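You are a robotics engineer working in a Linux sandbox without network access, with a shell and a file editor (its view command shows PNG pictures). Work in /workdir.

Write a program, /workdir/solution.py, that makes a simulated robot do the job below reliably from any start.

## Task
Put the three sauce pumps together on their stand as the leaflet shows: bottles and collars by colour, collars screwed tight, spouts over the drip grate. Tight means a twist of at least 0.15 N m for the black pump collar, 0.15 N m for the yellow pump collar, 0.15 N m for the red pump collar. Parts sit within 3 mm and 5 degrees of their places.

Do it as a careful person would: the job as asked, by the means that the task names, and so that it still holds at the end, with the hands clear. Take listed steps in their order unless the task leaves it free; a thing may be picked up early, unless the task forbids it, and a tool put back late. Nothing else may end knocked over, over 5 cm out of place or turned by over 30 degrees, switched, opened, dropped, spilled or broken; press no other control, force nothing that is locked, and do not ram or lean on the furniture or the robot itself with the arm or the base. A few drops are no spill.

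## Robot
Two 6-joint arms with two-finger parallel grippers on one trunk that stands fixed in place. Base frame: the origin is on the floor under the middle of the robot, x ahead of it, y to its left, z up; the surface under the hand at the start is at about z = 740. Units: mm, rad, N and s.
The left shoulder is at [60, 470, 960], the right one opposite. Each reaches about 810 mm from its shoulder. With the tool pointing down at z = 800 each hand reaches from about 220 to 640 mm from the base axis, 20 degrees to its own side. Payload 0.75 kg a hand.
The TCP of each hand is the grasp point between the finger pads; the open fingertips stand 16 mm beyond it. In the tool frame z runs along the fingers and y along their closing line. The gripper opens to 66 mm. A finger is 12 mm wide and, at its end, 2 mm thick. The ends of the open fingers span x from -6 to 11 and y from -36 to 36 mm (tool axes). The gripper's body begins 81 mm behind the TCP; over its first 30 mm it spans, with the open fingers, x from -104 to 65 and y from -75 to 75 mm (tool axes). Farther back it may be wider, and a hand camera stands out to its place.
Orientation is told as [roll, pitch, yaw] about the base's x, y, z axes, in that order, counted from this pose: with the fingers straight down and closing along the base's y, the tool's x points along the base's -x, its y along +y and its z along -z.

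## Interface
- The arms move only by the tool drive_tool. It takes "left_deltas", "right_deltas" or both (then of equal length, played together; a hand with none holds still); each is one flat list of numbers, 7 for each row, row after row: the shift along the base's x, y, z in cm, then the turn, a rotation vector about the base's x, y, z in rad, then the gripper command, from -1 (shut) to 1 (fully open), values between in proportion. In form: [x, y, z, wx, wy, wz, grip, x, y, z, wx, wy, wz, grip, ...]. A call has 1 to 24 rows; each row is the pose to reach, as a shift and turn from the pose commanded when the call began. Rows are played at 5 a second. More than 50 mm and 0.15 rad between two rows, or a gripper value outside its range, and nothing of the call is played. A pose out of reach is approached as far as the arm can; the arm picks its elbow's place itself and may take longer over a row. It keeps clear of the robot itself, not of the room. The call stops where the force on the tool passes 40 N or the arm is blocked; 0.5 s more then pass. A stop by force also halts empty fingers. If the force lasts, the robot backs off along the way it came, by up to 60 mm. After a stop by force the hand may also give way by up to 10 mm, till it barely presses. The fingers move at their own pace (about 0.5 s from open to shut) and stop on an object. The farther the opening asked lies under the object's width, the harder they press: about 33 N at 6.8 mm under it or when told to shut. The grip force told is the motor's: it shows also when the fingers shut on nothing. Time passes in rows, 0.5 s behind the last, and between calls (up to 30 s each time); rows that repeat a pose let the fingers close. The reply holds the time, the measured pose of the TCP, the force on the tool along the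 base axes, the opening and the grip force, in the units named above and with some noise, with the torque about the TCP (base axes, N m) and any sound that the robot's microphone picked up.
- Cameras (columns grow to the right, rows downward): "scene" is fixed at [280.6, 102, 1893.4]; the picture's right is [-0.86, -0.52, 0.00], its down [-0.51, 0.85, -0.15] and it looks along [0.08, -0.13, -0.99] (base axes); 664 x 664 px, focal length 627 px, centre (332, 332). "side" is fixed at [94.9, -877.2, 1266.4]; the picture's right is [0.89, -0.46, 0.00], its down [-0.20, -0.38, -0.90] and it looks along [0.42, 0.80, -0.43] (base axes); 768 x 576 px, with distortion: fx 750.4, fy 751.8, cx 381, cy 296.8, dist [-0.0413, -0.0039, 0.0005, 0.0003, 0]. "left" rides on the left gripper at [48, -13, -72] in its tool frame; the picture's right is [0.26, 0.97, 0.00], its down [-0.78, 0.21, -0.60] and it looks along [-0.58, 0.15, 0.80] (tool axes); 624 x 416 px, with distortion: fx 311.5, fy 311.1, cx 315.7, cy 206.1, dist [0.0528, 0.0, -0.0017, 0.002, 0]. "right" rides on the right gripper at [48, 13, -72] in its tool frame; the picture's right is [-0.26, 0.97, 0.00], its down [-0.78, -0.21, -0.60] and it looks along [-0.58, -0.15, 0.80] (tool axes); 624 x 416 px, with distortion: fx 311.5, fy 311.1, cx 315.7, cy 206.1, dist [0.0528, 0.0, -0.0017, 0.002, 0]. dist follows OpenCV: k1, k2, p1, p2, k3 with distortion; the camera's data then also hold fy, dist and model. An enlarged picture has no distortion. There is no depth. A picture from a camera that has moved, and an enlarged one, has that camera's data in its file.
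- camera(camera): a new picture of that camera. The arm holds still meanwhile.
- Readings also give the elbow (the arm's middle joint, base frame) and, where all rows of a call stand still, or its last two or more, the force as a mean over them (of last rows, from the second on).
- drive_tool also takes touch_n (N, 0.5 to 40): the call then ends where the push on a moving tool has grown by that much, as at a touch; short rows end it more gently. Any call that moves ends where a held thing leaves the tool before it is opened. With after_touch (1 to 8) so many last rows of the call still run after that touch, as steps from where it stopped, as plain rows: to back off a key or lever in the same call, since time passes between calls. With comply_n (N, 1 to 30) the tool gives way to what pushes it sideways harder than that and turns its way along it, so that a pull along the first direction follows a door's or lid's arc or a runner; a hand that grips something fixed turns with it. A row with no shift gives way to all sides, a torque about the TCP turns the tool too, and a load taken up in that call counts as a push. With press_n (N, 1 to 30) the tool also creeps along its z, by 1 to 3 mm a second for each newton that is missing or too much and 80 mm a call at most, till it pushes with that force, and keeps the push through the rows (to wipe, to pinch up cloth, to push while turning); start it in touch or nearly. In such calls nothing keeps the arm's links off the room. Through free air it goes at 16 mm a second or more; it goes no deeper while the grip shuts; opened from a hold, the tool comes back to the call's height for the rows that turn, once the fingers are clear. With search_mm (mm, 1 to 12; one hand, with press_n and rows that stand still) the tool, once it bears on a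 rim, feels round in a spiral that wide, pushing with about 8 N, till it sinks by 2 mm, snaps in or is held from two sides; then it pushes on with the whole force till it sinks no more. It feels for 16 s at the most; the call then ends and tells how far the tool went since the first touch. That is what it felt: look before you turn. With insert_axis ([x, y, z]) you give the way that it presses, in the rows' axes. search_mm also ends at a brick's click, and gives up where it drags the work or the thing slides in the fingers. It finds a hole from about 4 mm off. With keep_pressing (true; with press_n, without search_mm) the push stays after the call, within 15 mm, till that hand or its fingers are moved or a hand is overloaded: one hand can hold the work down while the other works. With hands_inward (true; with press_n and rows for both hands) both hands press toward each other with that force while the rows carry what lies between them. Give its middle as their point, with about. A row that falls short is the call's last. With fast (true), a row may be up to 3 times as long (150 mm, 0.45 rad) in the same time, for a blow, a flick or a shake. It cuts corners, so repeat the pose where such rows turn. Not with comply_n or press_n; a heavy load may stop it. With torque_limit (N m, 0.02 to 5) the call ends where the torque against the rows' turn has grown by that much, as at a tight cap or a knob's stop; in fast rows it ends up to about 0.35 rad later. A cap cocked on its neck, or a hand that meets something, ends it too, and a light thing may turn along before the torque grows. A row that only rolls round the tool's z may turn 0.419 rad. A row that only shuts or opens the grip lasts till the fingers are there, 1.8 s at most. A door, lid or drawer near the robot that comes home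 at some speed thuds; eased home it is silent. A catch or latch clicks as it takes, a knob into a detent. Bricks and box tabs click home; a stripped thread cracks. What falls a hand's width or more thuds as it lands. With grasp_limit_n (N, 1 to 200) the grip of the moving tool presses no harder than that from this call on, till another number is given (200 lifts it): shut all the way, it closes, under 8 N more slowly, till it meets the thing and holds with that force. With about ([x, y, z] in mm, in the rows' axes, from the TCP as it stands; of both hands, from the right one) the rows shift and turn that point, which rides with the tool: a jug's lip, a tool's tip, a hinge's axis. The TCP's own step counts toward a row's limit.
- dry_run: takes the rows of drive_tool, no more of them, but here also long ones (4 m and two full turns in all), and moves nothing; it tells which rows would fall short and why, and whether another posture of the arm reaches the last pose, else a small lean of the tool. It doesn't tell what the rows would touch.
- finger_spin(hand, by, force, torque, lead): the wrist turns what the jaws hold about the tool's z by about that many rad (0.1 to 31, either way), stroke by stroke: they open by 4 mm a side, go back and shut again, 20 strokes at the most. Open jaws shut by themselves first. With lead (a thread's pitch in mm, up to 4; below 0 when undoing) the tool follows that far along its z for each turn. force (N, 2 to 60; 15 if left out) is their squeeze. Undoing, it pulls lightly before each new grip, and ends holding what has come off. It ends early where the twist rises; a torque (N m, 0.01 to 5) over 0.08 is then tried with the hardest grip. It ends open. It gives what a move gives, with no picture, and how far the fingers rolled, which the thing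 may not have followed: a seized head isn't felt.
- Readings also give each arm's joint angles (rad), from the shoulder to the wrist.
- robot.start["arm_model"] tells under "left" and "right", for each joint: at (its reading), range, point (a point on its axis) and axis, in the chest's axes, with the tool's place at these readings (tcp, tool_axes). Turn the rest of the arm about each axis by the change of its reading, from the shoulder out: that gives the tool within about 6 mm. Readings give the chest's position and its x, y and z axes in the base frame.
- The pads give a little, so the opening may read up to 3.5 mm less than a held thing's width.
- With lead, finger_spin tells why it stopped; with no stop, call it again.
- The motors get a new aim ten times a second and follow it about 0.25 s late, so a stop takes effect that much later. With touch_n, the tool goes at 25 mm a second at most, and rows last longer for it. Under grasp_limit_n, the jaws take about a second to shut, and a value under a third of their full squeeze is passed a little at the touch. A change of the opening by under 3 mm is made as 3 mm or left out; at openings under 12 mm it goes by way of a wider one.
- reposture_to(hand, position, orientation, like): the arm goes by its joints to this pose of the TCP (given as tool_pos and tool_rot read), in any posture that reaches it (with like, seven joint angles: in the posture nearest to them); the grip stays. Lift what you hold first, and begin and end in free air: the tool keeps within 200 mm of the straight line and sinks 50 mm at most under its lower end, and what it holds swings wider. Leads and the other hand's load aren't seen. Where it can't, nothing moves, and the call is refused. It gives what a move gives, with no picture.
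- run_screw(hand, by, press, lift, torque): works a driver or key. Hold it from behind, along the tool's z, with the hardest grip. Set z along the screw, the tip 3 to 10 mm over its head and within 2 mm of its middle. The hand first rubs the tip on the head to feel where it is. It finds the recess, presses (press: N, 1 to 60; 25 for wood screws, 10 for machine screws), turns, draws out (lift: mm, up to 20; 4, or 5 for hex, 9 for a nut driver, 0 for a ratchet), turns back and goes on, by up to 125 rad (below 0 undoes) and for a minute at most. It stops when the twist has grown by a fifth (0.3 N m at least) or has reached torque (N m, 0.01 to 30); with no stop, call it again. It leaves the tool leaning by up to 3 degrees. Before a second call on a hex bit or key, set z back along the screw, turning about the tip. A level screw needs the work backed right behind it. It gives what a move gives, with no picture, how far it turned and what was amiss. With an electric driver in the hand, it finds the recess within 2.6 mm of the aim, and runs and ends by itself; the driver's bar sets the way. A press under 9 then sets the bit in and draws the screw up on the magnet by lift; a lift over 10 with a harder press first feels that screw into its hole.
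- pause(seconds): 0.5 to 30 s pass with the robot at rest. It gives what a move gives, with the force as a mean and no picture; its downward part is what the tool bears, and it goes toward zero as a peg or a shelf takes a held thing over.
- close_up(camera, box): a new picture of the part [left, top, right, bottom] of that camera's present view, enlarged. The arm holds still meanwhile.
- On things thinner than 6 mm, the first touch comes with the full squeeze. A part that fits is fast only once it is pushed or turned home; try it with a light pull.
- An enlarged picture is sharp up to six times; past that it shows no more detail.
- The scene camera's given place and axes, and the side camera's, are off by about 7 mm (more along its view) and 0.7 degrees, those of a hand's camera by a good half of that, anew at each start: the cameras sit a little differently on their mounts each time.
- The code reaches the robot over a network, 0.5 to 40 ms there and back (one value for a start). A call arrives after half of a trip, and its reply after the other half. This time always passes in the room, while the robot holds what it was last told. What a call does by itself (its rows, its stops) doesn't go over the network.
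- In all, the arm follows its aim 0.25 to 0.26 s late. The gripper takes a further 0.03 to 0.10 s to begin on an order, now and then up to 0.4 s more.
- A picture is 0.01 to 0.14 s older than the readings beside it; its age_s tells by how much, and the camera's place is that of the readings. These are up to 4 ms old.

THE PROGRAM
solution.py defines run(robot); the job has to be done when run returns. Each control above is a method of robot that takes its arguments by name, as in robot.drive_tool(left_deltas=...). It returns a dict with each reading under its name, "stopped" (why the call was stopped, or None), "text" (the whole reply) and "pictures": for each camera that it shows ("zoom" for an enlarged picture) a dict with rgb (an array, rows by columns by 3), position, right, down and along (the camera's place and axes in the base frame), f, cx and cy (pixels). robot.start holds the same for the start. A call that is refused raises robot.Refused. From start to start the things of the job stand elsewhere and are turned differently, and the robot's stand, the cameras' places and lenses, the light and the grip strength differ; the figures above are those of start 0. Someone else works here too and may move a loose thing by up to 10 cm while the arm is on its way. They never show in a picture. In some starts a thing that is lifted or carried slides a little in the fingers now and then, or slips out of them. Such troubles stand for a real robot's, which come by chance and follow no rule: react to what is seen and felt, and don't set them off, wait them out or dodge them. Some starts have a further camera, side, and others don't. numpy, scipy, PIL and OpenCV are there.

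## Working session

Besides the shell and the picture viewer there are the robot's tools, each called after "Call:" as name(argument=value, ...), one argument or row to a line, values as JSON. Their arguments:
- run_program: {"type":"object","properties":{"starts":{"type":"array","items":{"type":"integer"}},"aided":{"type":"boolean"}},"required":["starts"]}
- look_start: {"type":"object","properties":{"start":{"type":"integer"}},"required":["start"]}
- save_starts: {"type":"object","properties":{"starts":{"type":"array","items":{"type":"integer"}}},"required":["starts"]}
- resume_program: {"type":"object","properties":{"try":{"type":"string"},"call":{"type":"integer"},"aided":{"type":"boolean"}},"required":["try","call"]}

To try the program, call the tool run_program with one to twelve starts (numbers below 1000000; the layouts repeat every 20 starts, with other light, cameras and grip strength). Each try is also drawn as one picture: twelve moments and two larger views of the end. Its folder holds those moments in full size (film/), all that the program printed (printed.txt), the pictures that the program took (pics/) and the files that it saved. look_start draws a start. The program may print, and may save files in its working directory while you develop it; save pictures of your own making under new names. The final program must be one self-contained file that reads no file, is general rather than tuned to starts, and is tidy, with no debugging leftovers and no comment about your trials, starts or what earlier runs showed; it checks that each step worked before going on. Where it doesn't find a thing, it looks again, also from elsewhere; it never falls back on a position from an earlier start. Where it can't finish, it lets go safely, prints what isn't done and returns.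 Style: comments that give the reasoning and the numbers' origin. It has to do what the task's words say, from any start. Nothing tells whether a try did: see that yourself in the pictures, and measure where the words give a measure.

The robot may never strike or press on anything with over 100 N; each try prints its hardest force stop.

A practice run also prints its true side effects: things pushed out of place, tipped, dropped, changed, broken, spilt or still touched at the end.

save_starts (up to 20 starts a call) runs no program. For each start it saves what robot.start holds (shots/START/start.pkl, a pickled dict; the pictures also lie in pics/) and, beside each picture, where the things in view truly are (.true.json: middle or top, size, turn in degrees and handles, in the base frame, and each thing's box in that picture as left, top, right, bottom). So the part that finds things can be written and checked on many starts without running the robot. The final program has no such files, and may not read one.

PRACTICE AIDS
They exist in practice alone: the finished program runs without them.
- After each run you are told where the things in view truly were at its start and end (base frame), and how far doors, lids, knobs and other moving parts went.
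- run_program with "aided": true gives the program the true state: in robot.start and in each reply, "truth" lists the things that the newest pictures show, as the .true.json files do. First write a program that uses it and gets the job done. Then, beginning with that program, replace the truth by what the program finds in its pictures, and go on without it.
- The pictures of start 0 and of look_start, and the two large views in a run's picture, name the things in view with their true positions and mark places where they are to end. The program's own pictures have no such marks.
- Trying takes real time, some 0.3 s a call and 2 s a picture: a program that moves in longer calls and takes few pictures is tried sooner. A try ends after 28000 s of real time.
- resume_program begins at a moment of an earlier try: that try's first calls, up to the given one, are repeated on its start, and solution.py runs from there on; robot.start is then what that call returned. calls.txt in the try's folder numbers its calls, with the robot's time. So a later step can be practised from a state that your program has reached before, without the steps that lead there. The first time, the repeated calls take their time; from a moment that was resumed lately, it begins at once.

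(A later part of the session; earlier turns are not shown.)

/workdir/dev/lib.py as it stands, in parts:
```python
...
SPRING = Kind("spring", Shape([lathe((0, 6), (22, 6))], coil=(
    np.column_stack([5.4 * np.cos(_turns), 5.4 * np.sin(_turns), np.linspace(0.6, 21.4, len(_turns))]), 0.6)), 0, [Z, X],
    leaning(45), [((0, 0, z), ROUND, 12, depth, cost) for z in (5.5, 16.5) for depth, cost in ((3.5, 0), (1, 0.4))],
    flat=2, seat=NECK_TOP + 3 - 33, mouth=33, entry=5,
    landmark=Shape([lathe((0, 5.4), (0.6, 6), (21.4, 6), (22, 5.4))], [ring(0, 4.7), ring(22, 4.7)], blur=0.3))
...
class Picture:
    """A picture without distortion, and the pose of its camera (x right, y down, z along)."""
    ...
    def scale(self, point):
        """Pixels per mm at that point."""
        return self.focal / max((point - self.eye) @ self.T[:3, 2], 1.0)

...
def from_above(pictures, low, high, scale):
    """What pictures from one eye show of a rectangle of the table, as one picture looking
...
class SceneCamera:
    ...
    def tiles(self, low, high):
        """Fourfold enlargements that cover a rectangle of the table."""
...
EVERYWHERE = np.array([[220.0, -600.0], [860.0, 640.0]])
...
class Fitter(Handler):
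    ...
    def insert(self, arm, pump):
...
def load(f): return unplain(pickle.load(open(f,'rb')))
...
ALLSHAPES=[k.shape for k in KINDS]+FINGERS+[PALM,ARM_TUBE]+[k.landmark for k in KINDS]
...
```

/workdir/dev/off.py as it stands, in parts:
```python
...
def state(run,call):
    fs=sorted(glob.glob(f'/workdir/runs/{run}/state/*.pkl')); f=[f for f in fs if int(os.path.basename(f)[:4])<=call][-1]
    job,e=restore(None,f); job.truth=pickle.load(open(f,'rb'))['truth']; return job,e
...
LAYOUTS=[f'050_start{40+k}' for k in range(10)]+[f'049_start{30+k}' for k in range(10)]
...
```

Call:
run_program(
  starts=[60,61,62,65,67,69,73,74,75,77],
  aided=true,
)

```text
start 60: the program ran to its end; ended at 209 s after 137 calls; force stops 0; side effects: none; picture: runs/051_start60/film.png
truly, at the start (base frame, mm): sauce stand middle [502.0, 7.0, 757.0], turned -91.0 degrees; black sauce bottle middle [572.0, 292.0, 799.0], turned -92.0 degrees; pump barrel middle [642.0, -201.0, 754.0], turned -56.0 degrees; pump spring middle [430.0, -352.0, 759.0], turned -127.0 degrees; pump head middle [379.0, -163.0, 752.0], turned -61.0 degrees; yellow sauce bottle middle [664.0, 253.0, 795.0], turned -102.0 degrees; pump barrel middle [623.0, -329.0, 757.0], turned -71.0 degrees; pump spring middle [280.0, -244.0, 746.0], turned -83.0 degrees; pump head middle [312.0, -325.0, 752.0], turned 69.0 degrees; red sauce bottle middle [599.0, 379.0, 799.0], turned 132.0 degrees; pump barrel middle [612.0, -424.0, 758.0], turned 17.0 degrees; pump spring middle [324.0, -268.0, 759.0], turned -80.0 degrees; pump head middle [448.0, -262.0, 755.0], turned 173.0 degrees; drip gutter middle [429.0, 344.0, 756.0], turned 91.0 degrees; drip grate middle [351.0, 300.0,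 758.0], turned -92.0 degrees; black pump collar middle [491.0, 182.0, 760.0], turned -15.0 degrees
truly, at the end (base frame, mm): sauce stand middle [502.0, 7.0, 757.0], turned -91.0 degrees; black sauce bottle middle [572.0, 292.0, 799.0], turned -92.0 degrees; pump barrel middle [642.0, -201.0, 754.0], turned -56.0 degrees; pump spring middle [430.0, -352.0, 759.0], turned -127.0 degrees; pump head middle [379.0, -163.0, 752.0], turned -61.0 degrees; yellow sauce bottle middle [664.0, 253.0, 795.0], turned -102.0 degrees; pump barrel middle [623.0, -329.0, 757.0], turned -71.0 degrees; pump spring middle [280.0, -244.0, 746.0], turned -83.0 degrees; pump head middle [312.0, -325.0, 752.0], turned 69.0 degrees; red sauce bottle middle [599.0, 379.0, 799.0], turned 132.0 degrees; pump barrel middle [612.0, -424.0, 758.0], turned 17.0 degrees; pump spring middle [324.0, -268.0, 759.0], turned -80.0 degrees; pump head middle [448.0, -262.0, 755.0], turned 173.0 degrees; drip gutter middle [429.0, 344.0, 756.0], turned 91.0 degrees; drip grate middle [351.0, 300.0, 758.0], turned -92.0 degrees; black pump collar middle [491.0, 182.0, 760.0], turned -15.0 degrees

start 61: the program ran to its end; ended at 191 s after 138 calls; force stops 0; side effects: none; picture: runs/051_start61/film.png
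truly, at the start (base frame, mm): sauce stand middle [460.0, 23.0, 757.0], turned -9.0 degrees; black sauce bottle middle [591.0, 286.0, 799.0], turned 15.0 degrees; pump barrel middle [618.0, -262.0, 757.0], turned -164.0 degrees; pump spring middle [399.0, -286.0, 759.0], turned 9.0 degrees; pump head middle [337.0, -145.0, 749.0], turned -119.0 degrees; yellow sauce bottle middle [594.0, 181.0, 799.0], turned -147.0 degrees; pump barrel middle [610.0, -159.0, 749.0], turned 73.0 degrees; pump spring middle [456.0, -187.0, 759.0], turned 24.0 degrees; pump head middle [308.0, -239.0, 751.0], turned 42.0 degrees; red sauce bottle middle [638.0, 397.0, 799.0], turned 50.0 degrees; pump barrel middle [542.0, -380.0, 788.0], turned 101.0 degrees; pump spring middle [411.0, -203.0, 759.0], turned -137.0 degrees; pump head middle [429.0, -375.0, 755.0], turned -60.0 degrees; drip gutter middle [426.0, 298.0, 756.0], turned -91.0 degrees; drip grate middle [313.0, 306.0, 756.0], turned 90.0 degrees; black pump collar middle [494.0, 211.0, 760.0], turned -91.0 degrees
truly, at the end (base frame, mm): sauce stand middle [460.0, 23.0, 757.0], turned -9.0 degrees; black sauce bottle middle [591.0, 286.0, 799.0], turned 15.0 degrees; pump barrel middle [618.0, -262.0, 757.0], turned -164.0 degrees; pump spring middle [399.0, -286.0, 759.0], turned 9.0 degrees; pump head middle [337.0, -145.0, 749.0], turned -119.0 degrees; yellow sauce bottle middle [594.0, 181.0, 799.0], turned -147.0 degrees; pump barrel middle [610.0, -159.0, 749.0], turned 73.0 degrees; pump spring middle [456.0, -187.0, 759.0], turned 24.0 degrees; pump head middle [308.0, -239.0, 751.0], turned 42.0 degrees; red sauce bottle middle [638.0, 397.0, 799.0], turned 50.0 degrees; pump barrel middle [542.0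, -380.0, 788.0], turned 101.0 degrees; pump spring middle [411.0, -203.0, 759.0], turned -137.0 degrees; pump head middle [429.0, -375.0, 755.0], turned -60.0 degrees; drip gutter middle [426.0, 298.0, 756.0], turned -91.0 degrees; drip grate middle [313.0, 306.0, 756.0], turned 90.0 degrees; black pump collar middle [494.0, 211.0, 760.0], turned -91.0 degrees

start 62: the program ran to its end; ended at 188 s after 111 calls; force stops 0; side effects: none; picture: runs/051_start62/film.png
truly, at the start (base frame, mm): sauce stand middle [479.0, -11.0, 757.0], turned -103.0 degrees; black sauce bottle middle [772.0, 269.0, 791.0], turned -49.0 degrees; pump barrel middle [649.0, -342.0, 753.0], turned -104.0 degrees; pump spring middle [316.0, -282.0, 759.0], turned -121.0 degrees; pump head middle [385.0, -240.0, 757.0], turned -108.0 degrees; yellow sauce bottle middle [603.0, 197.0, 799.0], turned 119.0 degrees; pump barrel middle [626.0, -229.0, 757.0], turned -109.0 degrees; pump spring middle [276.0, -240.0, 746.0], turned 84.0 degrees; pump head middle [381.0, -395.0, 757.0], turned 67.0 degrees; red sauce bottle middle [546.0, 380.0, 799.0], turned -87.0 degrees; pump barrel middle [637.0, -432.0, 752.0], turned 157.0 degrees; pump spring middle [414.0, -300.0, 759.0], turned 104.0 degrees; pump head middle [456.0, -420.0, 777.0], turned -88.0 degrees; drip gutter middle [395.0, 287.0, 756.0], turned -87.0 degrees; drip grate middle [311.0, 246.0, 758.0], turned 107.0 degrees; black pump collar middle [470.0, 206.0, 760.0], turned -87.0 degrees
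truly, at the end (base frame, mm): sauce stand middle [479.0, -11.0, 757.0], turned -103.0 degrees; black sauce bottle middle [772.0, 269.0, 791.0], turned -49.0 degrees; pump barrel middle [649.0, -342.0, 753.0], turned -104.0 degrees; pump spring middle [316.0, -282.0, 759.0], turned -121.0 degrees; pump head middle [385.0, -240.0, 757.0], turned -108.0 degrees; yellow sauce bottle middle [603.0, 197.0, 799.0], turned 119.0 degrees; pump barrel middle [626.0, -229.0, 757.0], turned -109.0 degrees; pump spring middle [276.0, -240.0, 746.0], turned 84.0 degrees; pump head middle [381.0, -395.0, 757.0], turned 67.0 degrees; red sauce bottle middle [546.0, 380.0, 799.0], turned -87.0 degrees; pump barrel middle [637.0, -432.0, 752.0], turned 157.0 degrees; pump spring middle [414.0, -300.0, 759.0], turned 104.0 degrees; pump head middle [456.0, -420.0, 777.0], turned -88.0 degrees; drip gutter middle [395.0, 287.0, 756.0], turned -87.0 degrees; drip grate middle [311.0, 246.0, 758.0], turned 107.0 degrees; black pump collar middle [470.0, 206.0, 760.0], turned -87.0 degrees

start 65: the program ran to its end; ended at 182 s after 108 calls; force stops 0; side effects: none; picture: runs/051_start65/film.png
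truly, at the start (base frame, mm): sauce stand middle [497.0, -22.0, 757.0], turned -91.0 degrees; black sauce bottle middle [652.0, 333.0, 795.0], turned -136.0 degrees; pump barrel middle [604.0, -419.0, 758.0], turned 22.0 degrees; pump spring middle [336.0, -131.0, 751.0], turned 105.0 degrees; pump head middle [494.0, -397.0, 775.0], turned -168.0 degrees; yellow sauce bottle middle [609.0, 222.0, 799.0], turned 4.0 degrees; pump barrel middle [644.0, -335.0, 749.0], turned -2.0 degrees; pump spring middle [502.0, -185.0, 759.0], turned 91.0 degrees; pump head middle [396.0, -405.0, 757.0], turned -82.0 degrees; red sauce bottle middle [559.0, 398.0, 799.0], turned -89.0 degrees; pump barrel middle [641.0, -255.0, 753.0], turned 103.0 degrees; pump spring middle [444.0, -262.0, 759.0], turned -35.0 degrees; pump head middle [362.0, -183.0, 753.0], turned -116.0 degrees; drip gutter middle [405.0, 311.0, 756.0], turned -89.0 degrees; drip grate middle [338.0, 311.0, 758.0], turned -89.0 degrees; black pump collar middle [478.0, 248.0, 760.0], turned -176.0 degrees
truly, at the end (base frame, mm): sauce stand middle [497.0, -22.0, 757.0], turned -91.0 degrees; black sauce bottle middle [652.0, 333.0, 795.0], turned -136.0 degrees; pump barrel middle [604.0, -419.0, 758.0], turned 22.0 degrees; pump spring middle [336.0, -131.0, 751.0], turned 105.0 degrees; pump head middle [494.0, -397.0, 775.0], turned -168.0 degrees; yellow sauce bottle middle [609.0, 222.0, 799.0], turned 4.0 degrees; pump barrel middle [644.0, -335.0, 749.0], turned -2.0 degrees; pump spring middle [502.0, -185.0, 759.0], turned 91.0 degrees; pump head middle [396.0, -405.0, 757.0], turned -82.0 degrees; red sauce bottle middle [559.0, 398.0, 799.0], turned -89.0 degrees; pump barrel middle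 [641.0, -255.0, 753.0], turned 103.0 degrees; pump spring middle [444.0, -262.0, 759.0], turned -35.0 degrees; pump head middle [362.0, -183.0, 753.0], turned -116.0 degrees; drip gutter middle [405.0, 311.0, 756.0], turned -89.0 degrees; drip grate middle [338.0, 311.0, 758.0], turned -89.0 degrees; black pump collar middle [478.0, 248.0, 760.0], turned -176.0 degrees

start 67: the program ran to its end; ended at 208 s after 115 calls; force stops 0; side effects: none; picture: runs/051_start67/film.png
truly, at the start (base frame, mm): sauce stand middle [453.0, 87.0, 757.0], turned -23.0 degrees; black sauce bottle middle [542.0, 404.0, 799.0], turned 83.0 degrees; pump barrel middle [505.0, -98.0, 756.0], turned -37.0 degrees; pump spring middle [263.0, -48.0, 751.0], turned 119.0 degrees; pump head middle [406.0, -201.0, 755.0], turned 168.0 degrees; yellow sauce bottle middle [539.0, 312.0, 799.0], turned -52.0 degrees; pump barrel middle [506.0, -116.0, 767.0], turned 152.0 degrees; pump spring middle [338.0, -66.0, 751.0], turned 82.0 degrees; pump head middle [303.0, -245.0, 756.0], turned 104.0 degrees; red sauce bottle middle [565.0, 486.0, 799.0], turned -136.0 degrees; pump barrel middle [568.0, -175.0, 757.0], turned -176.0 degrees; pump spring middle [379.0, -105.0, 759.0], turned -14.0 degrees; pump head middle [395.0, -348.0, 752.0], turned -34.0 degrees; drip gutter middle [354.0, 412.0, 756.0], turned -92.0 degrees; drip grate middle [287.0, 414.0, 758.0], turned -92.0 degrees; black pump collar middle [364.0, 265.0, 757.0], turned 80.0 degrees
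truly, at the end (base frame, mm): sauce stand middle [453.0, 87.0, 757.0], turned -23.0 degrees; black sauce bottle middle [542.0, 404.0, 799.0], turned 83.0 degrees; pump barrel middle [505.0, -98.0, 756.0], turned -37.0 degrees; pump spring middle [263.0, -48.0, 751.0], turned 119.0 degrees; pump head middle [406.0, -201.0, 755.0], turned 168.0 degrees; yellow sauce bottle middle [539.0, 312.0, 799.0], turned -52.0 degrees; pump barrel middle [506.0, -116.0, 767.0], turned 152.0 degrees; pump spring middle [338.0, -66.0, 751.0], turned 82.0 degrees; pump head middle [303.0, -245.0, 756.0], turned 104.0 degrees; red sauce bottle middle [565.0, 486.0, 799.0], turned -136.0 degrees; pump barrel middle [568.0, -175.0, 757.0], turned -176.0 degrees; pump spring middle [379.0, -105.0, 759.0], turned -14.0 degrees; pump head middle [395.0, -348.0, 752.0], turned -34.0 degrees; drip gutter middle [354.0, 412.0, 756.0], turned -92.0 degrees; drip grate middle [287.0, 414.0, 758.0], turned -92.0 degrees; black pump collar middle [364.0, 265.0, 757.0], turned 80.0 degrees

start 69: the program ran to its end; ended at 184 s after 134 calls; force stops 0; side effects: none; picture: runs/051_start69/film.png
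truly, at the start (base frame, mm): sauce stand middle [500.0, 40.0, 757.0], turned -90.0 degrees; black sauce bottle middle [625.0, 328.0, 799.0], turned -89.0 degrees; pump barrel middle [607.0, -208.0, 757.0], turned -7.0 degrees; pump spring middle [430.0, -107.0, 746.0], turned 179.0 degrees; pump head middle [389.0, -370.0, 750.0], turned -177.0 degrees; yellow sauce bottle middle [624.0, 245.0, 799.0], turned 163.0 degrees; pump barrel middle [614.0, -325.0, 757.0], turned -105.0 degrees; pump spring middle [302.0, -130.0, 759.0], turned 64.0 degrees; pump head middle [375.0, -217.0, 757.0], turned 122.0 degrees; red sauce bottle middle [667.0, 446.0, 795.0], turned -135.0 degrees; pump barrel middle [637.0, -263.0, 753.0], turned -63.0 degrees; pump spring middle [315.0, -181.0, 759.0], turned 87.0 degrees; pump head middle [389.0, -60.0, 747.0], turned -107.0 degrees; drip gutter middle [421.0, 444.0, 756.0], turned 90.0 degrees; drip grate middle [352.0, 345.0, 758.0], turned -90.0 degrees; black pump collar middle [421.0, 256.0, 760.0], turned 92.0 degrees
truly, at the end (base frame, mm): sauce stand middle [500.0, 40.0, 757.0], turned -90.0 degrees; black sauce bottle middle [625.0, 328.0, 799.0], turned -89.0 degrees; pump barrel middle [607.0, -208.0, 757.0], turned -7.0 degrees; pump spring middle [430.0, -107.0, 746.0], turned 179.0 degrees; pump head middle [389.0, -370.0, 750.0], turned -177.0 degrees; yellow sauce bottle middle [624.0, 245.0, 799.0], turned 163.0 degrees; pump barrel middle [614.0, -325.0, 757.0], turned -105.0 degrees; pump spring middle [302.0, -130.0, 759.0], turned 64.0 degrees; pump head middle [375.0, -217.0, 757.0], turned 122.0 degrees; red sauce bottle middle [667.0, 446.0, 795.0], turned -135.0 degrees; pump barrel middle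 [637.0, -263.0, 753.0], turned -63.0 degrees; pump spring middle [315.0, -181.0, 759.0], turned 87.0 degrees; pump head middle [389.0, -60.0, 747.0], turned -107.0 degrees; drip gutter middle [421.0, 444.0, 756.0], turned 90.0 degrees; drip grate middle [352.0, 345.0, 758.0], turned -90.0 degrees; black pump collar middle [421.0, 256.0, 760.0], turned 92.0 degrees

start 73: the program ran to its end; ended at 186 s after 114 calls; force stops 0; side effects: none; picture: runs/051_start73/film.png
truly, at the start (base frame, mm): sauce stand middle [531.0, 98.0, 757.0], turned -92.0 degrees; black sauce bottle middle [701.0, 349.0, 795.0], turned 72.0 degrees; pump barrel middle [625.0, -129.0, 794.0], turned 164.0 degrees; pump spring middle [416.0, -86.0, 759.0], turned -179.0 degrees; pump head middle [537.0, -276.0, 759.0], turned 61.0 degrees; yellow sauce bottle middle [659.0, 192.0, 767.0], turned -95.0 degrees; pump barrel middle [671.0, -122.0, 752.0], turned 86.0 degrees; pump spring middle [360.0, -284.0, 759.0], turned -145.0 degrees; pump head middle [459.0, -237.0, 755.0], turned 1.0 degrees; red sauce bottle middle [615.0, 504.0, 799.0], turned -27.0 degrees; pump barrel middle [709.0, -269.0, 749.0], turned 5.0 degrees; pump spring middle [453.0, -170.0, 759.0], turned 160.0 degrees; pump head middle [373.0, -213.0, 753.0], turned -74.0 degrees; drip gutter middle [456.0, 441.0, 756.0], turned 93.0 degrees; drip grate middle [393.0, 390.0, 758.0], turned -90.0 degrees; black pump collar middle [519.0, 328.0, 760.0], turned 30.0 degrees
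truly, at the end (base frame, mm): sauce stand middle [531.0, 98.0, 757.0], turned -92.0 degrees; black sauce bottle middle [701.0, 349.0, 795.0], turned 72.0 degrees; pump barrel middle [625.0, -129.0, 794.0], turned 164.0 degrees; pump spring middle [416.0, -86.0, 759.0], turned -179.0 degrees; pump head middle [537.0, -276.0, 759.0], turned 61.0 degrees; yellow sauce bottle middle [659.0, 192.0, 767.0], turned -95.0 degrees; pump barrel middle [671.0, -122.0, 752.0], turned 86.0 degrees; pump spring middle [360.0, -284.0, 759.0], turned -145.0 degrees; pump head middle [459.0, -237.0, 755.0], turned 1.0 degrees; red sauce bottle middle [615.0, 504.0, 799.0], turned -27.0 degrees; pump barrel middle [709.0, -269.0, 749.0], turned 5.0 degrees; pump spring middle [453.0, -170.0, 759.0], turned 160.0 degrees; pump head middle [373.0, -213.0, 753.0], turned -74.0 degrees; drip gutter middle [456.0, 441.0, 756.0], turned 93.0 degrees; drip grate middle [393.0, 390.0, 758.0], turned -90.0 degrees; black pump collar middle [519.0, 328.0, 760.0], turned 30.0 degrees

start 74: the program ran to its end; ended at 182 s after 110 calls; force stops 0; side effects: none; picture: runs/051_start74/film.png
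truly, at the start (base frame, mm): sauce stand middle [523.0, -33.0, 757.0], turned 172.0 degrees; black sauce bottle middle [710.0, 226.0, 795.0], turned 61.0 degrees; pump barrel middle [670.0, -453.0, 754.0], turned -119.0 degrees; pump spring middle [504.0, -224.0, 759.0], turned -48.0 degrees; pump head middle [343.0, -394.0, 753.0], turned -57.0 degrees; yellow sauce bottle middle [624.0, 171.0, 799.0], turned -89.0 degrees; pump barrel middle [678.0, -323.0, 753.0], turned 113.0 degrees; pump spring middle [337.0, -233.0, 746.0], turned -96.0 degrees; pump head middle [493.0, -349.0, 777.0], turned -96.0 degrees; red sauce bottle middle [650.0, 335.0, 799.0], turned -85.0 degrees; pump barrel middle [660.0, -367.0, 757.0], turned -44.0 degrees; pump spring middle [429.0, -299.0, 759.0], turned 159.0 degrees; pump head middle [442.0, -414.0, 756.0], turned 113.0 degrees; drip gutter middle [468.0, 253.0, 756.0], turned -89.0 degrees; drip grate middle [401.0, 252.0, 758.0], turned -89.0 degrees; black pump collar middle [554.0, 115.0, 759.0], turned 6.0 degrees
truly, at the end (base frame, mm): sauce stand middle [523.0, -33.0, 757.0], turned 172.0 degrees; black sauce bottle middle [710.0, 226.0, 795.0], turned 61.0 degrees; pump barrel middle [670.0, -453.0, 754.0], turned -119.0 degrees; pump spring middle [504.0, -224.0, 759.0], turned -48.0 degrees; pump head middle [343.0, -394.0, 753.0], turned -57.0 degrees; yellow sauce bottle middle [624.0, 171.0, 799.0], turned -89.0 degrees; pump barrel middle [678.0, -323.0, 753.0], turned 113.0 degrees; pump spring middle [337.0, -233.0, 746.0], turned -96.0 degrees; pump head middle [493.0, -349.0, 777.0], turned -96.0 degrees; red sauce bottle middle [650.0, 335.0, 799.0], turned -85.0 degrees; pump barrel middle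 [660.0, -367.0, 757.0], turned -44.0 degrees; pump spring middle [429.0, -299.0, 759.0], turned 159.0 degrees; pump head middle [442.0, -414.0, 756.0], turned 113.0 degrees; drip gutter middle [468.0, 253.0, 756.0], turned -89.0 degrees; drip grate middle [401.0, 252.0, 758.0], turned -89.0 degrees; black pump collar middle [554.0, 115.0, 759.0], turned 6.0 degrees

start 75: the program ran to its end; ended at 189 s after 110 calls; force stops 0; side effects: none; picture: runs/051_start75/film.png
truly, at the start (base frame, mm): sauce stand middle [500.0, -10.0, 757.0], turned -90.0 degrees; black sauce bottle middle [652.0, 349.0, 795.0], turned -76.0 degrees; pump barrel middle [586.0, -406.0, 758.0], turned -11.0 degrees; pump spring middle [487.0, -194.0, 759.0], turned 114.0 degrees; pump head middle [359.0, -163.0, 751.0], turned -130.0 degrees; yellow sauce bottle middle [622.0, 159.0, 799.0], turned -113.0 degrees; pump barrel middle [629.0, -397.0, 753.0], turned 134.0 degrees; pump spring middle [374.0, -240.0, 759.0], turned -132.0 degrees; pump head middle [444.0, -319.0, 777.0], turned -87.0 degrees; red sauce bottle middle [562.0, 393.0, 799.0], turned 7.0 degrees; pump barrel middle [643.0, -339.0, 753.0], turned -88.0 degrees; pump spring middle [380.0, -331.0, 759.0], turned -10.0 degrees; pump head middle [457.0, -439.0, 752.0], turned -54.0 degrees; drip gutter middle [410.0, 290.0, 756.0], turned -90.0 degrees; drip grate middle [340.0, 324.0, 758.0], turned 98.0 degrees; black pump collar middle [495.0, 227.0, 760.0], turned -121.0 degrees
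truly, at the end (base frame, mm): sauce stand middle [500.0, -10.0, 757.0], turned -90.0 degrees; black sauce bottle middle [652.0, 349.0, 795.0], turned -76.0 degrees; pump barrel middle [586.0, -406.0, 758.0], turned -11.0 degrees; pump spring middle [487.0, -194.0, 759.0], turned 114.0 degrees; pump head middle [359.0, -163.0, 751.0], turned -130.0 degrees; yellow sauce bottle middle [622.0, 159.0, 799.0], turned -113.0 degrees; pump barrel middle [629.0, -397.0, 753.0], turned 134.0 degrees; pump spring middle [374.0, -240.0, 759.0], turned -132.0 degrees; pump head middle [444.0, -319.0, 777.0], turned -87.0 degrees; red sauce bottle middle [562.0, 393.0, 799.0], turned 7.0 degrees; pump barrel middle [643.0, -339.0, 753.0], turned -88.0 degrees; pump spring middle [380.0, -331.0, 759.0], turned -10.0 degrees; pump head middle [457.0, -439.0, 752.0], turned -54.0 degrees; drip gutter middle [434.0, 272.0, 756.0], turned -90.0 degrees; drip grate middle [340.0, 324.0, 758.0], turned 98.0 degrees; black pump collar middle [495.0, 227.0, 760.0], turned -121.0 degrees

start 77: the program ran to its end; ended at 209 s after 115 calls; force stops 0; side effects: none; picture: runs/051_start77/film.png
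truly, at the start (base frame, mm): sauce stand middle [480.0, -17.0, 757.0], turned -92.0 degrees; black sauce bottle middle [659.0, 278.0, 795.0], turned -165.0 degrees; pump barrel middle [525.0, -428.0, 757.0], turned 167.0 degrees; pump spring middle [398.0, -284.0, 759.0], turned -42.0 degrees; pump head middle [465.0, -233.0, 777.0], turned -89.0 degrees; yellow sauce bottle middle [572.0, 214.0, 799.0], turned -4.0 degrees; pump barrel middle [647.0, -395.0, 757.0], turned -120.0 degrees; pump spring middle [504.0, -196.0, 759.0], turned -82.0 degrees; pump head middle [503.0, -347.0, 761.0], turned 105.0 degrees; red sauce bottle middle [574.0, 405.0, 799.0], turned -111.0 degrees; pump barrel middle [688.0, -261.0, 749.0], turned 4.0 degrees; pump spring middle [407.0, -362.0, 759.0], turned 113.0 degrees; pump head middle [291.0, -241.0, 749.0], turned -80.0 degrees; drip gutter middle [410.0, 290.0, 756.0], turned -90.0 degrees; drip grate middle [343.0, 290.0, 758.0], turned -90.0 degrees; black pump collar middle [480.0, 159.0, 760.0], turned 102.0 degrees
truly, at the end (base frame, mm): sauce stand middle [480.0, -17.0, 757.0], turned -92.0 degrees; black sauce bottle middle [659.0, 278.0, 795.0], turned -165.0 degrees; pump barrel middle [525.0, -428.0, 757.0], turned 167.0 degrees; pump spring middle [398.0, -284.0, 759.0], turned -42.0 degrees; pump head middle [465.0, -233.0, 777.0], turned -89.0 degrees; yellow sauce bottle middle [572.0, 214.0, 799.0], turned -4.0 degrees; pump barrel middle [647.0, -395.0, 757.0], turned -120.0 degrees; pump spring middle [504.0, -196.0, 759.0], turned -82.0 degrees; pump head middle [503.0, -347.0, 761.0], turned 105.0 degrees; red sauce bottle middle [574.0, 405.0, 799.0], turned -111.0 degrees; pump barrel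 middle [688.0, -261.0, 749.0], turned 4.0 degrees; pump spring middle [407.0, -362.0, 759.0], turned 113.0 degrees; pump head middle [291.0, -241.0, 749.0], turned -80.0 degrees; drip gutter middle [410.0, 290.0, 756.0], turned -90.0 degrees; drip grate middle [343.0, 290.0, 758.0], turned -90.0 degrees; black pump collar middle [480.0, 159.0, 760.0], turned 102.0 degrees
```

```bash
cd /workdir; grep -h DRY runs/051_start60/log.txt | sed 's/^[^]]*]//' | cut -c1-210 | head -24; grep -c TROUBLE runs/051*/log.txt | tr '\n' ' '; grep -l "out of reach" runs/051*/trace.txt
```

```text
 DRY 0 880 0 every row is in reach
 DRY 0 880 1.1 right hand would fall short: row 17, 18, 19, 20, 21, 22 (row 17: the arm would meet the robot's body; short by 14.0 mm and 0.0 rad; no clear posture reaches the last pose from here)
 DRY 0 960 0 every row is in reach
 DRY 0 960 1.1 right hand would fall short: row 17, 18, 19, 20, 21, 22 (row 17: the arm would meet the robot's body; short by 13.0 mm and 0.0 rad; no clear posture reaches the last pose from here)
 DRY 0 1040 0 right hand would fall short: row 1, 2, 3 (row 1: the arm is stretched; short by 38.0 mm and 0.07 rad; another posture of the arm reaches the last pose)
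 DRY 0 1040 1.1 right hand would fall short: row 17, 18, 19, 20, 21, 22 (row 17: the arm would meet the robot's body; short by 13.0 mm and 0.0 rad; no clear posture reaches the last pose from here)
 DRY 0 1120 0 right hand would fall short: row 1, 2, 3, 4, 5, 6, 7, 8, 9 (row 1: joint 5 at its end (1 is at the shoulder); short by 83.0 mm and 0.14 rad; another posture of the arm reaches the last pose)
 DRY 0 1120 1.1 right hand would fall short: row 17, 18, 19, 20, 21, 22 (row 17: the arm would meet the robot's body; short by 13.0 mm and 0.0 rad; no clear posture reaches the last pose from here)
 DRY -120 880 0 every row is in reach
 DRY -120 880 1.1 right hand would fall short: row 15, 16, 17, 18, 19, 20, 21, 22 (row 15: the arm would meet the robot's body; short by 16.0 mm and 0.0 rad; no clear posture reaches the last pose from here)
 DRY -120 960 0 every row is in reach
 DRY -120 960 1.1 right hand would fall short: row 15, 16, 17, 18, 19, 20, 21, 22 (row 15: the arm would meet the robot's body; short by 16.0 mm and 0.0 rad; no clear posture reaches the last pose from here)
 DRY -120 1040 0 every row is in reach
 DRY -120 1040 1.1 right hand would fall short: row 15, 16, 17, 18, 19, 20, 21, 22 (row 15: the arm would meet the robot's body; short by 16.0 mm and 0.0 rad; no clear posture reaches the last pose from here)
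 DRY -120 1120 0 every row is in reach
 DRY -120 1120 1.1 right hand would fall short: row 15, 16, 17, 18, 19, 20, 21, 22 (row 15: the arm would meet the robot's body; short by 16.0 mm and 0.0 rad; no clear posture reaches the last pose from here)
 DRY -240 880 0 right hand would fall short: row 22 (row 22: the arm would meet the robot's body; short by 19.0 mm and 0.0 rad; no clear posture reaches the last pose from here; it does with the tool turned by 
 DRY -240 880 1.1 right hand would fall short: row 13, 14, 15, 16, 17, 18, 19, 20, 21, 22 (row 13: the arm would meet the robot's body; short by 17.0 mm and 0.0 rad; no clear posture reaches the last pose from 
 DRY -240 960 0 right hand would fall short: row 22 (row 22: the arm would meet the robot's body; short by 20.0 mm and 0.0 rad; no clear posture reaches the last pose from here; it does with the tool turned by 
 DRY -240 960 1.1 right hand would fall short: row 13, 14, 15, 16, 17, 18, 19, 20, 21, 22 (row 13: the arm would meet the robot's body; short by 17.0 mm and 0.0 rad; no clear posture reaches the last pose from 
 DRY -240 1040 0 right hand would fall short: row 22 (row 22: the arm would meet the robot's body; short by 20.0 mm and 0.0 rad; no clear posture reaches the last pose from here; it does with the tool turned by
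 DRY -240 1040 1.1 right hand would fall short: row 13, 14, 15, 16, 17, 18, 19, 20, 21, 22 (row 13: the arm would meet the robot's body; short by 17.0 mm and 0.0 rad; no clear posture reaches the last pose from
 DRY -240 1120 0 right hand would fall short: row 22 (row 22: the arm would meet the robot's body; short by 20.0 mm and 0.0 rad; no clear posture reaches the last pose from here; it does with the tool turned by
 DRY -240 1120 1.1 right hand would fall short: row 13, 14, 15, 16, 17, 18, 19, 20, 21, 22 (row 13: the arm would meet the robot's body; short by 17.0 mm and 0.0 rad; no clear posture reaches the last pose from
runs/051_start60/log.txt:0 runs/051_start61/log.txt:0 runs/051_start62/log.txt:0 runs/051_start65/log.txt:0 runs/051_start67/log.txt:0 runs/051_start69/log.txt:0 runs/051_start73/log.txt:0 runs/051_start74/log.txt:0 runs/051_start75/log.txt:0 runs/051_start77/log.txt:0 
```

```bash
cd /workdir && cat >> dev/off.py <<'E'
LOOKS=[f'051_start{k}' for k in (60,61,62,65,67,69,73,74,75,77)]
def unpack(p):
    b,f,c,T,bl=p; return Picture(cv2.imdecode(b,1),f,c,T.copy(),[(ALLSHAPES[i],M) for i,M in bl])
def looks(run):
    job,_=state(run,999); d=pickle.load(open(f'/workdir/runs/{run}/looks.pkl','rb')); return job,d
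def tile(ims,cols,size=(312,208),name='/workdir/pics/a.png'):
    ims=[cv2.resize(i if i.ndim==3 else np.dstack([i]*3),size,interpolation=cv2.INTER_AREA) for i in ims]
    while len(ims)%cols: ims.append(0*ims[0])
    cv2.imwrite(name,np.vstack([np.hstack(ims[k:k+cols]) for k in range(0,len(ims),cols)])[:,:,::-1])
E
python3 - <<'E'
import sys; sys.path.insert(0,'dev')
from off import *
ims=[]
for r in LOOKS[:6]:
    job,d=looks(r)
    for l in d['looks']:
        if job.world.parts[l['k']].kind is SPRING:
            for p in l['pics'][:2]:
                P=unpack(p); ims.append(np.uint8(255*(P.rgb[:,104:520]/255)**.7))
print(len(ims),P.scale(l['T'][:3,3]))
tile(ims[:40],8,(190,190))
E
```

```text
36 5.736534190885407
```

View /workdir/pics/a.png

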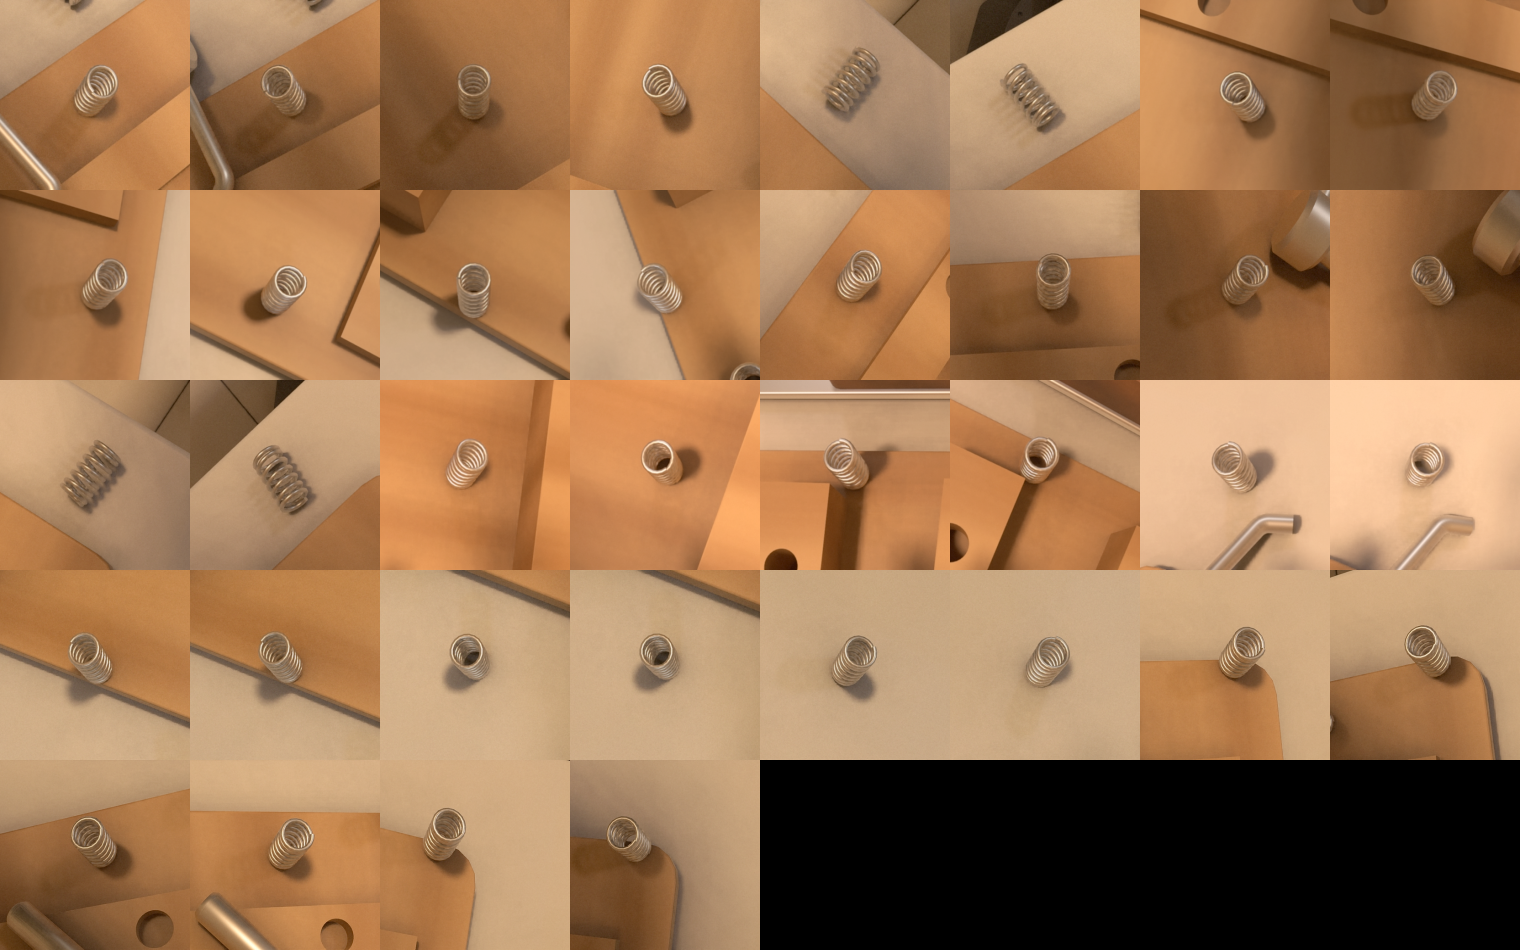

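```bash
cd /workdir && cat > dev/s2.py <<'E'
from off import *
def disc(d): d=int(d)|1; return cv2.getStructuringElement(cv2.MORPH_ELLIPSE,(d,d))
def coils(P,scale):
    # band-pass at the wire's pitch
    level=np.log(P.rgb.astype(np.float32).mean(2)+25)
    fine=cv2.GaussianBlur(level,(0,0),max(0.15*scale,0.6))
    ridge=cv2.morphologyEx(fine,cv2.MORPH_CLOSE,disc(3*scale))-cv2.morphologyEx(fine,cv2.MORPH_OPEN,disc(3*scale))
    return cv2.morphologyEx(ridge,cv2.MORPH_OPEN,disc(6*scale))
ims=[]
for r in LOOKS[:6]:
    job,d=looks(r)
    for l in d['looks']:
        if job.world.parts[l['k']].kind is SPRING:
            P=unpack(l['pics'][1]); m=coils(P,P.scale(l['T'][:3,3])); ims.append(np.uint8(np.clip(m[:,104:520]*800,0,255)))
tile(ims[:18],9,(150,150),'/workdir/pics/b.png')
out=[]
for L in (2,5):
    r=LAYOUTS[L]; d=load(f'runs/{r}/tiles.pkl'); v=from_above(d['tiles'],EVERYWHERE[0]-30,EVERYWHERE[1]+30,2.0)
    m=coils(v,2.0); out.append(cv2.resize(np.uint8(np.clip(m*800,0,255))[180:,:],(1350,560),interpolation=cv2.INTER_AREA))
cv2.imwrite('pics/a.png',np.vstack([cv2.imread('pics/b.png',0),*out]))
E
python3 dev/s2.py
```

```text
(no output)
```

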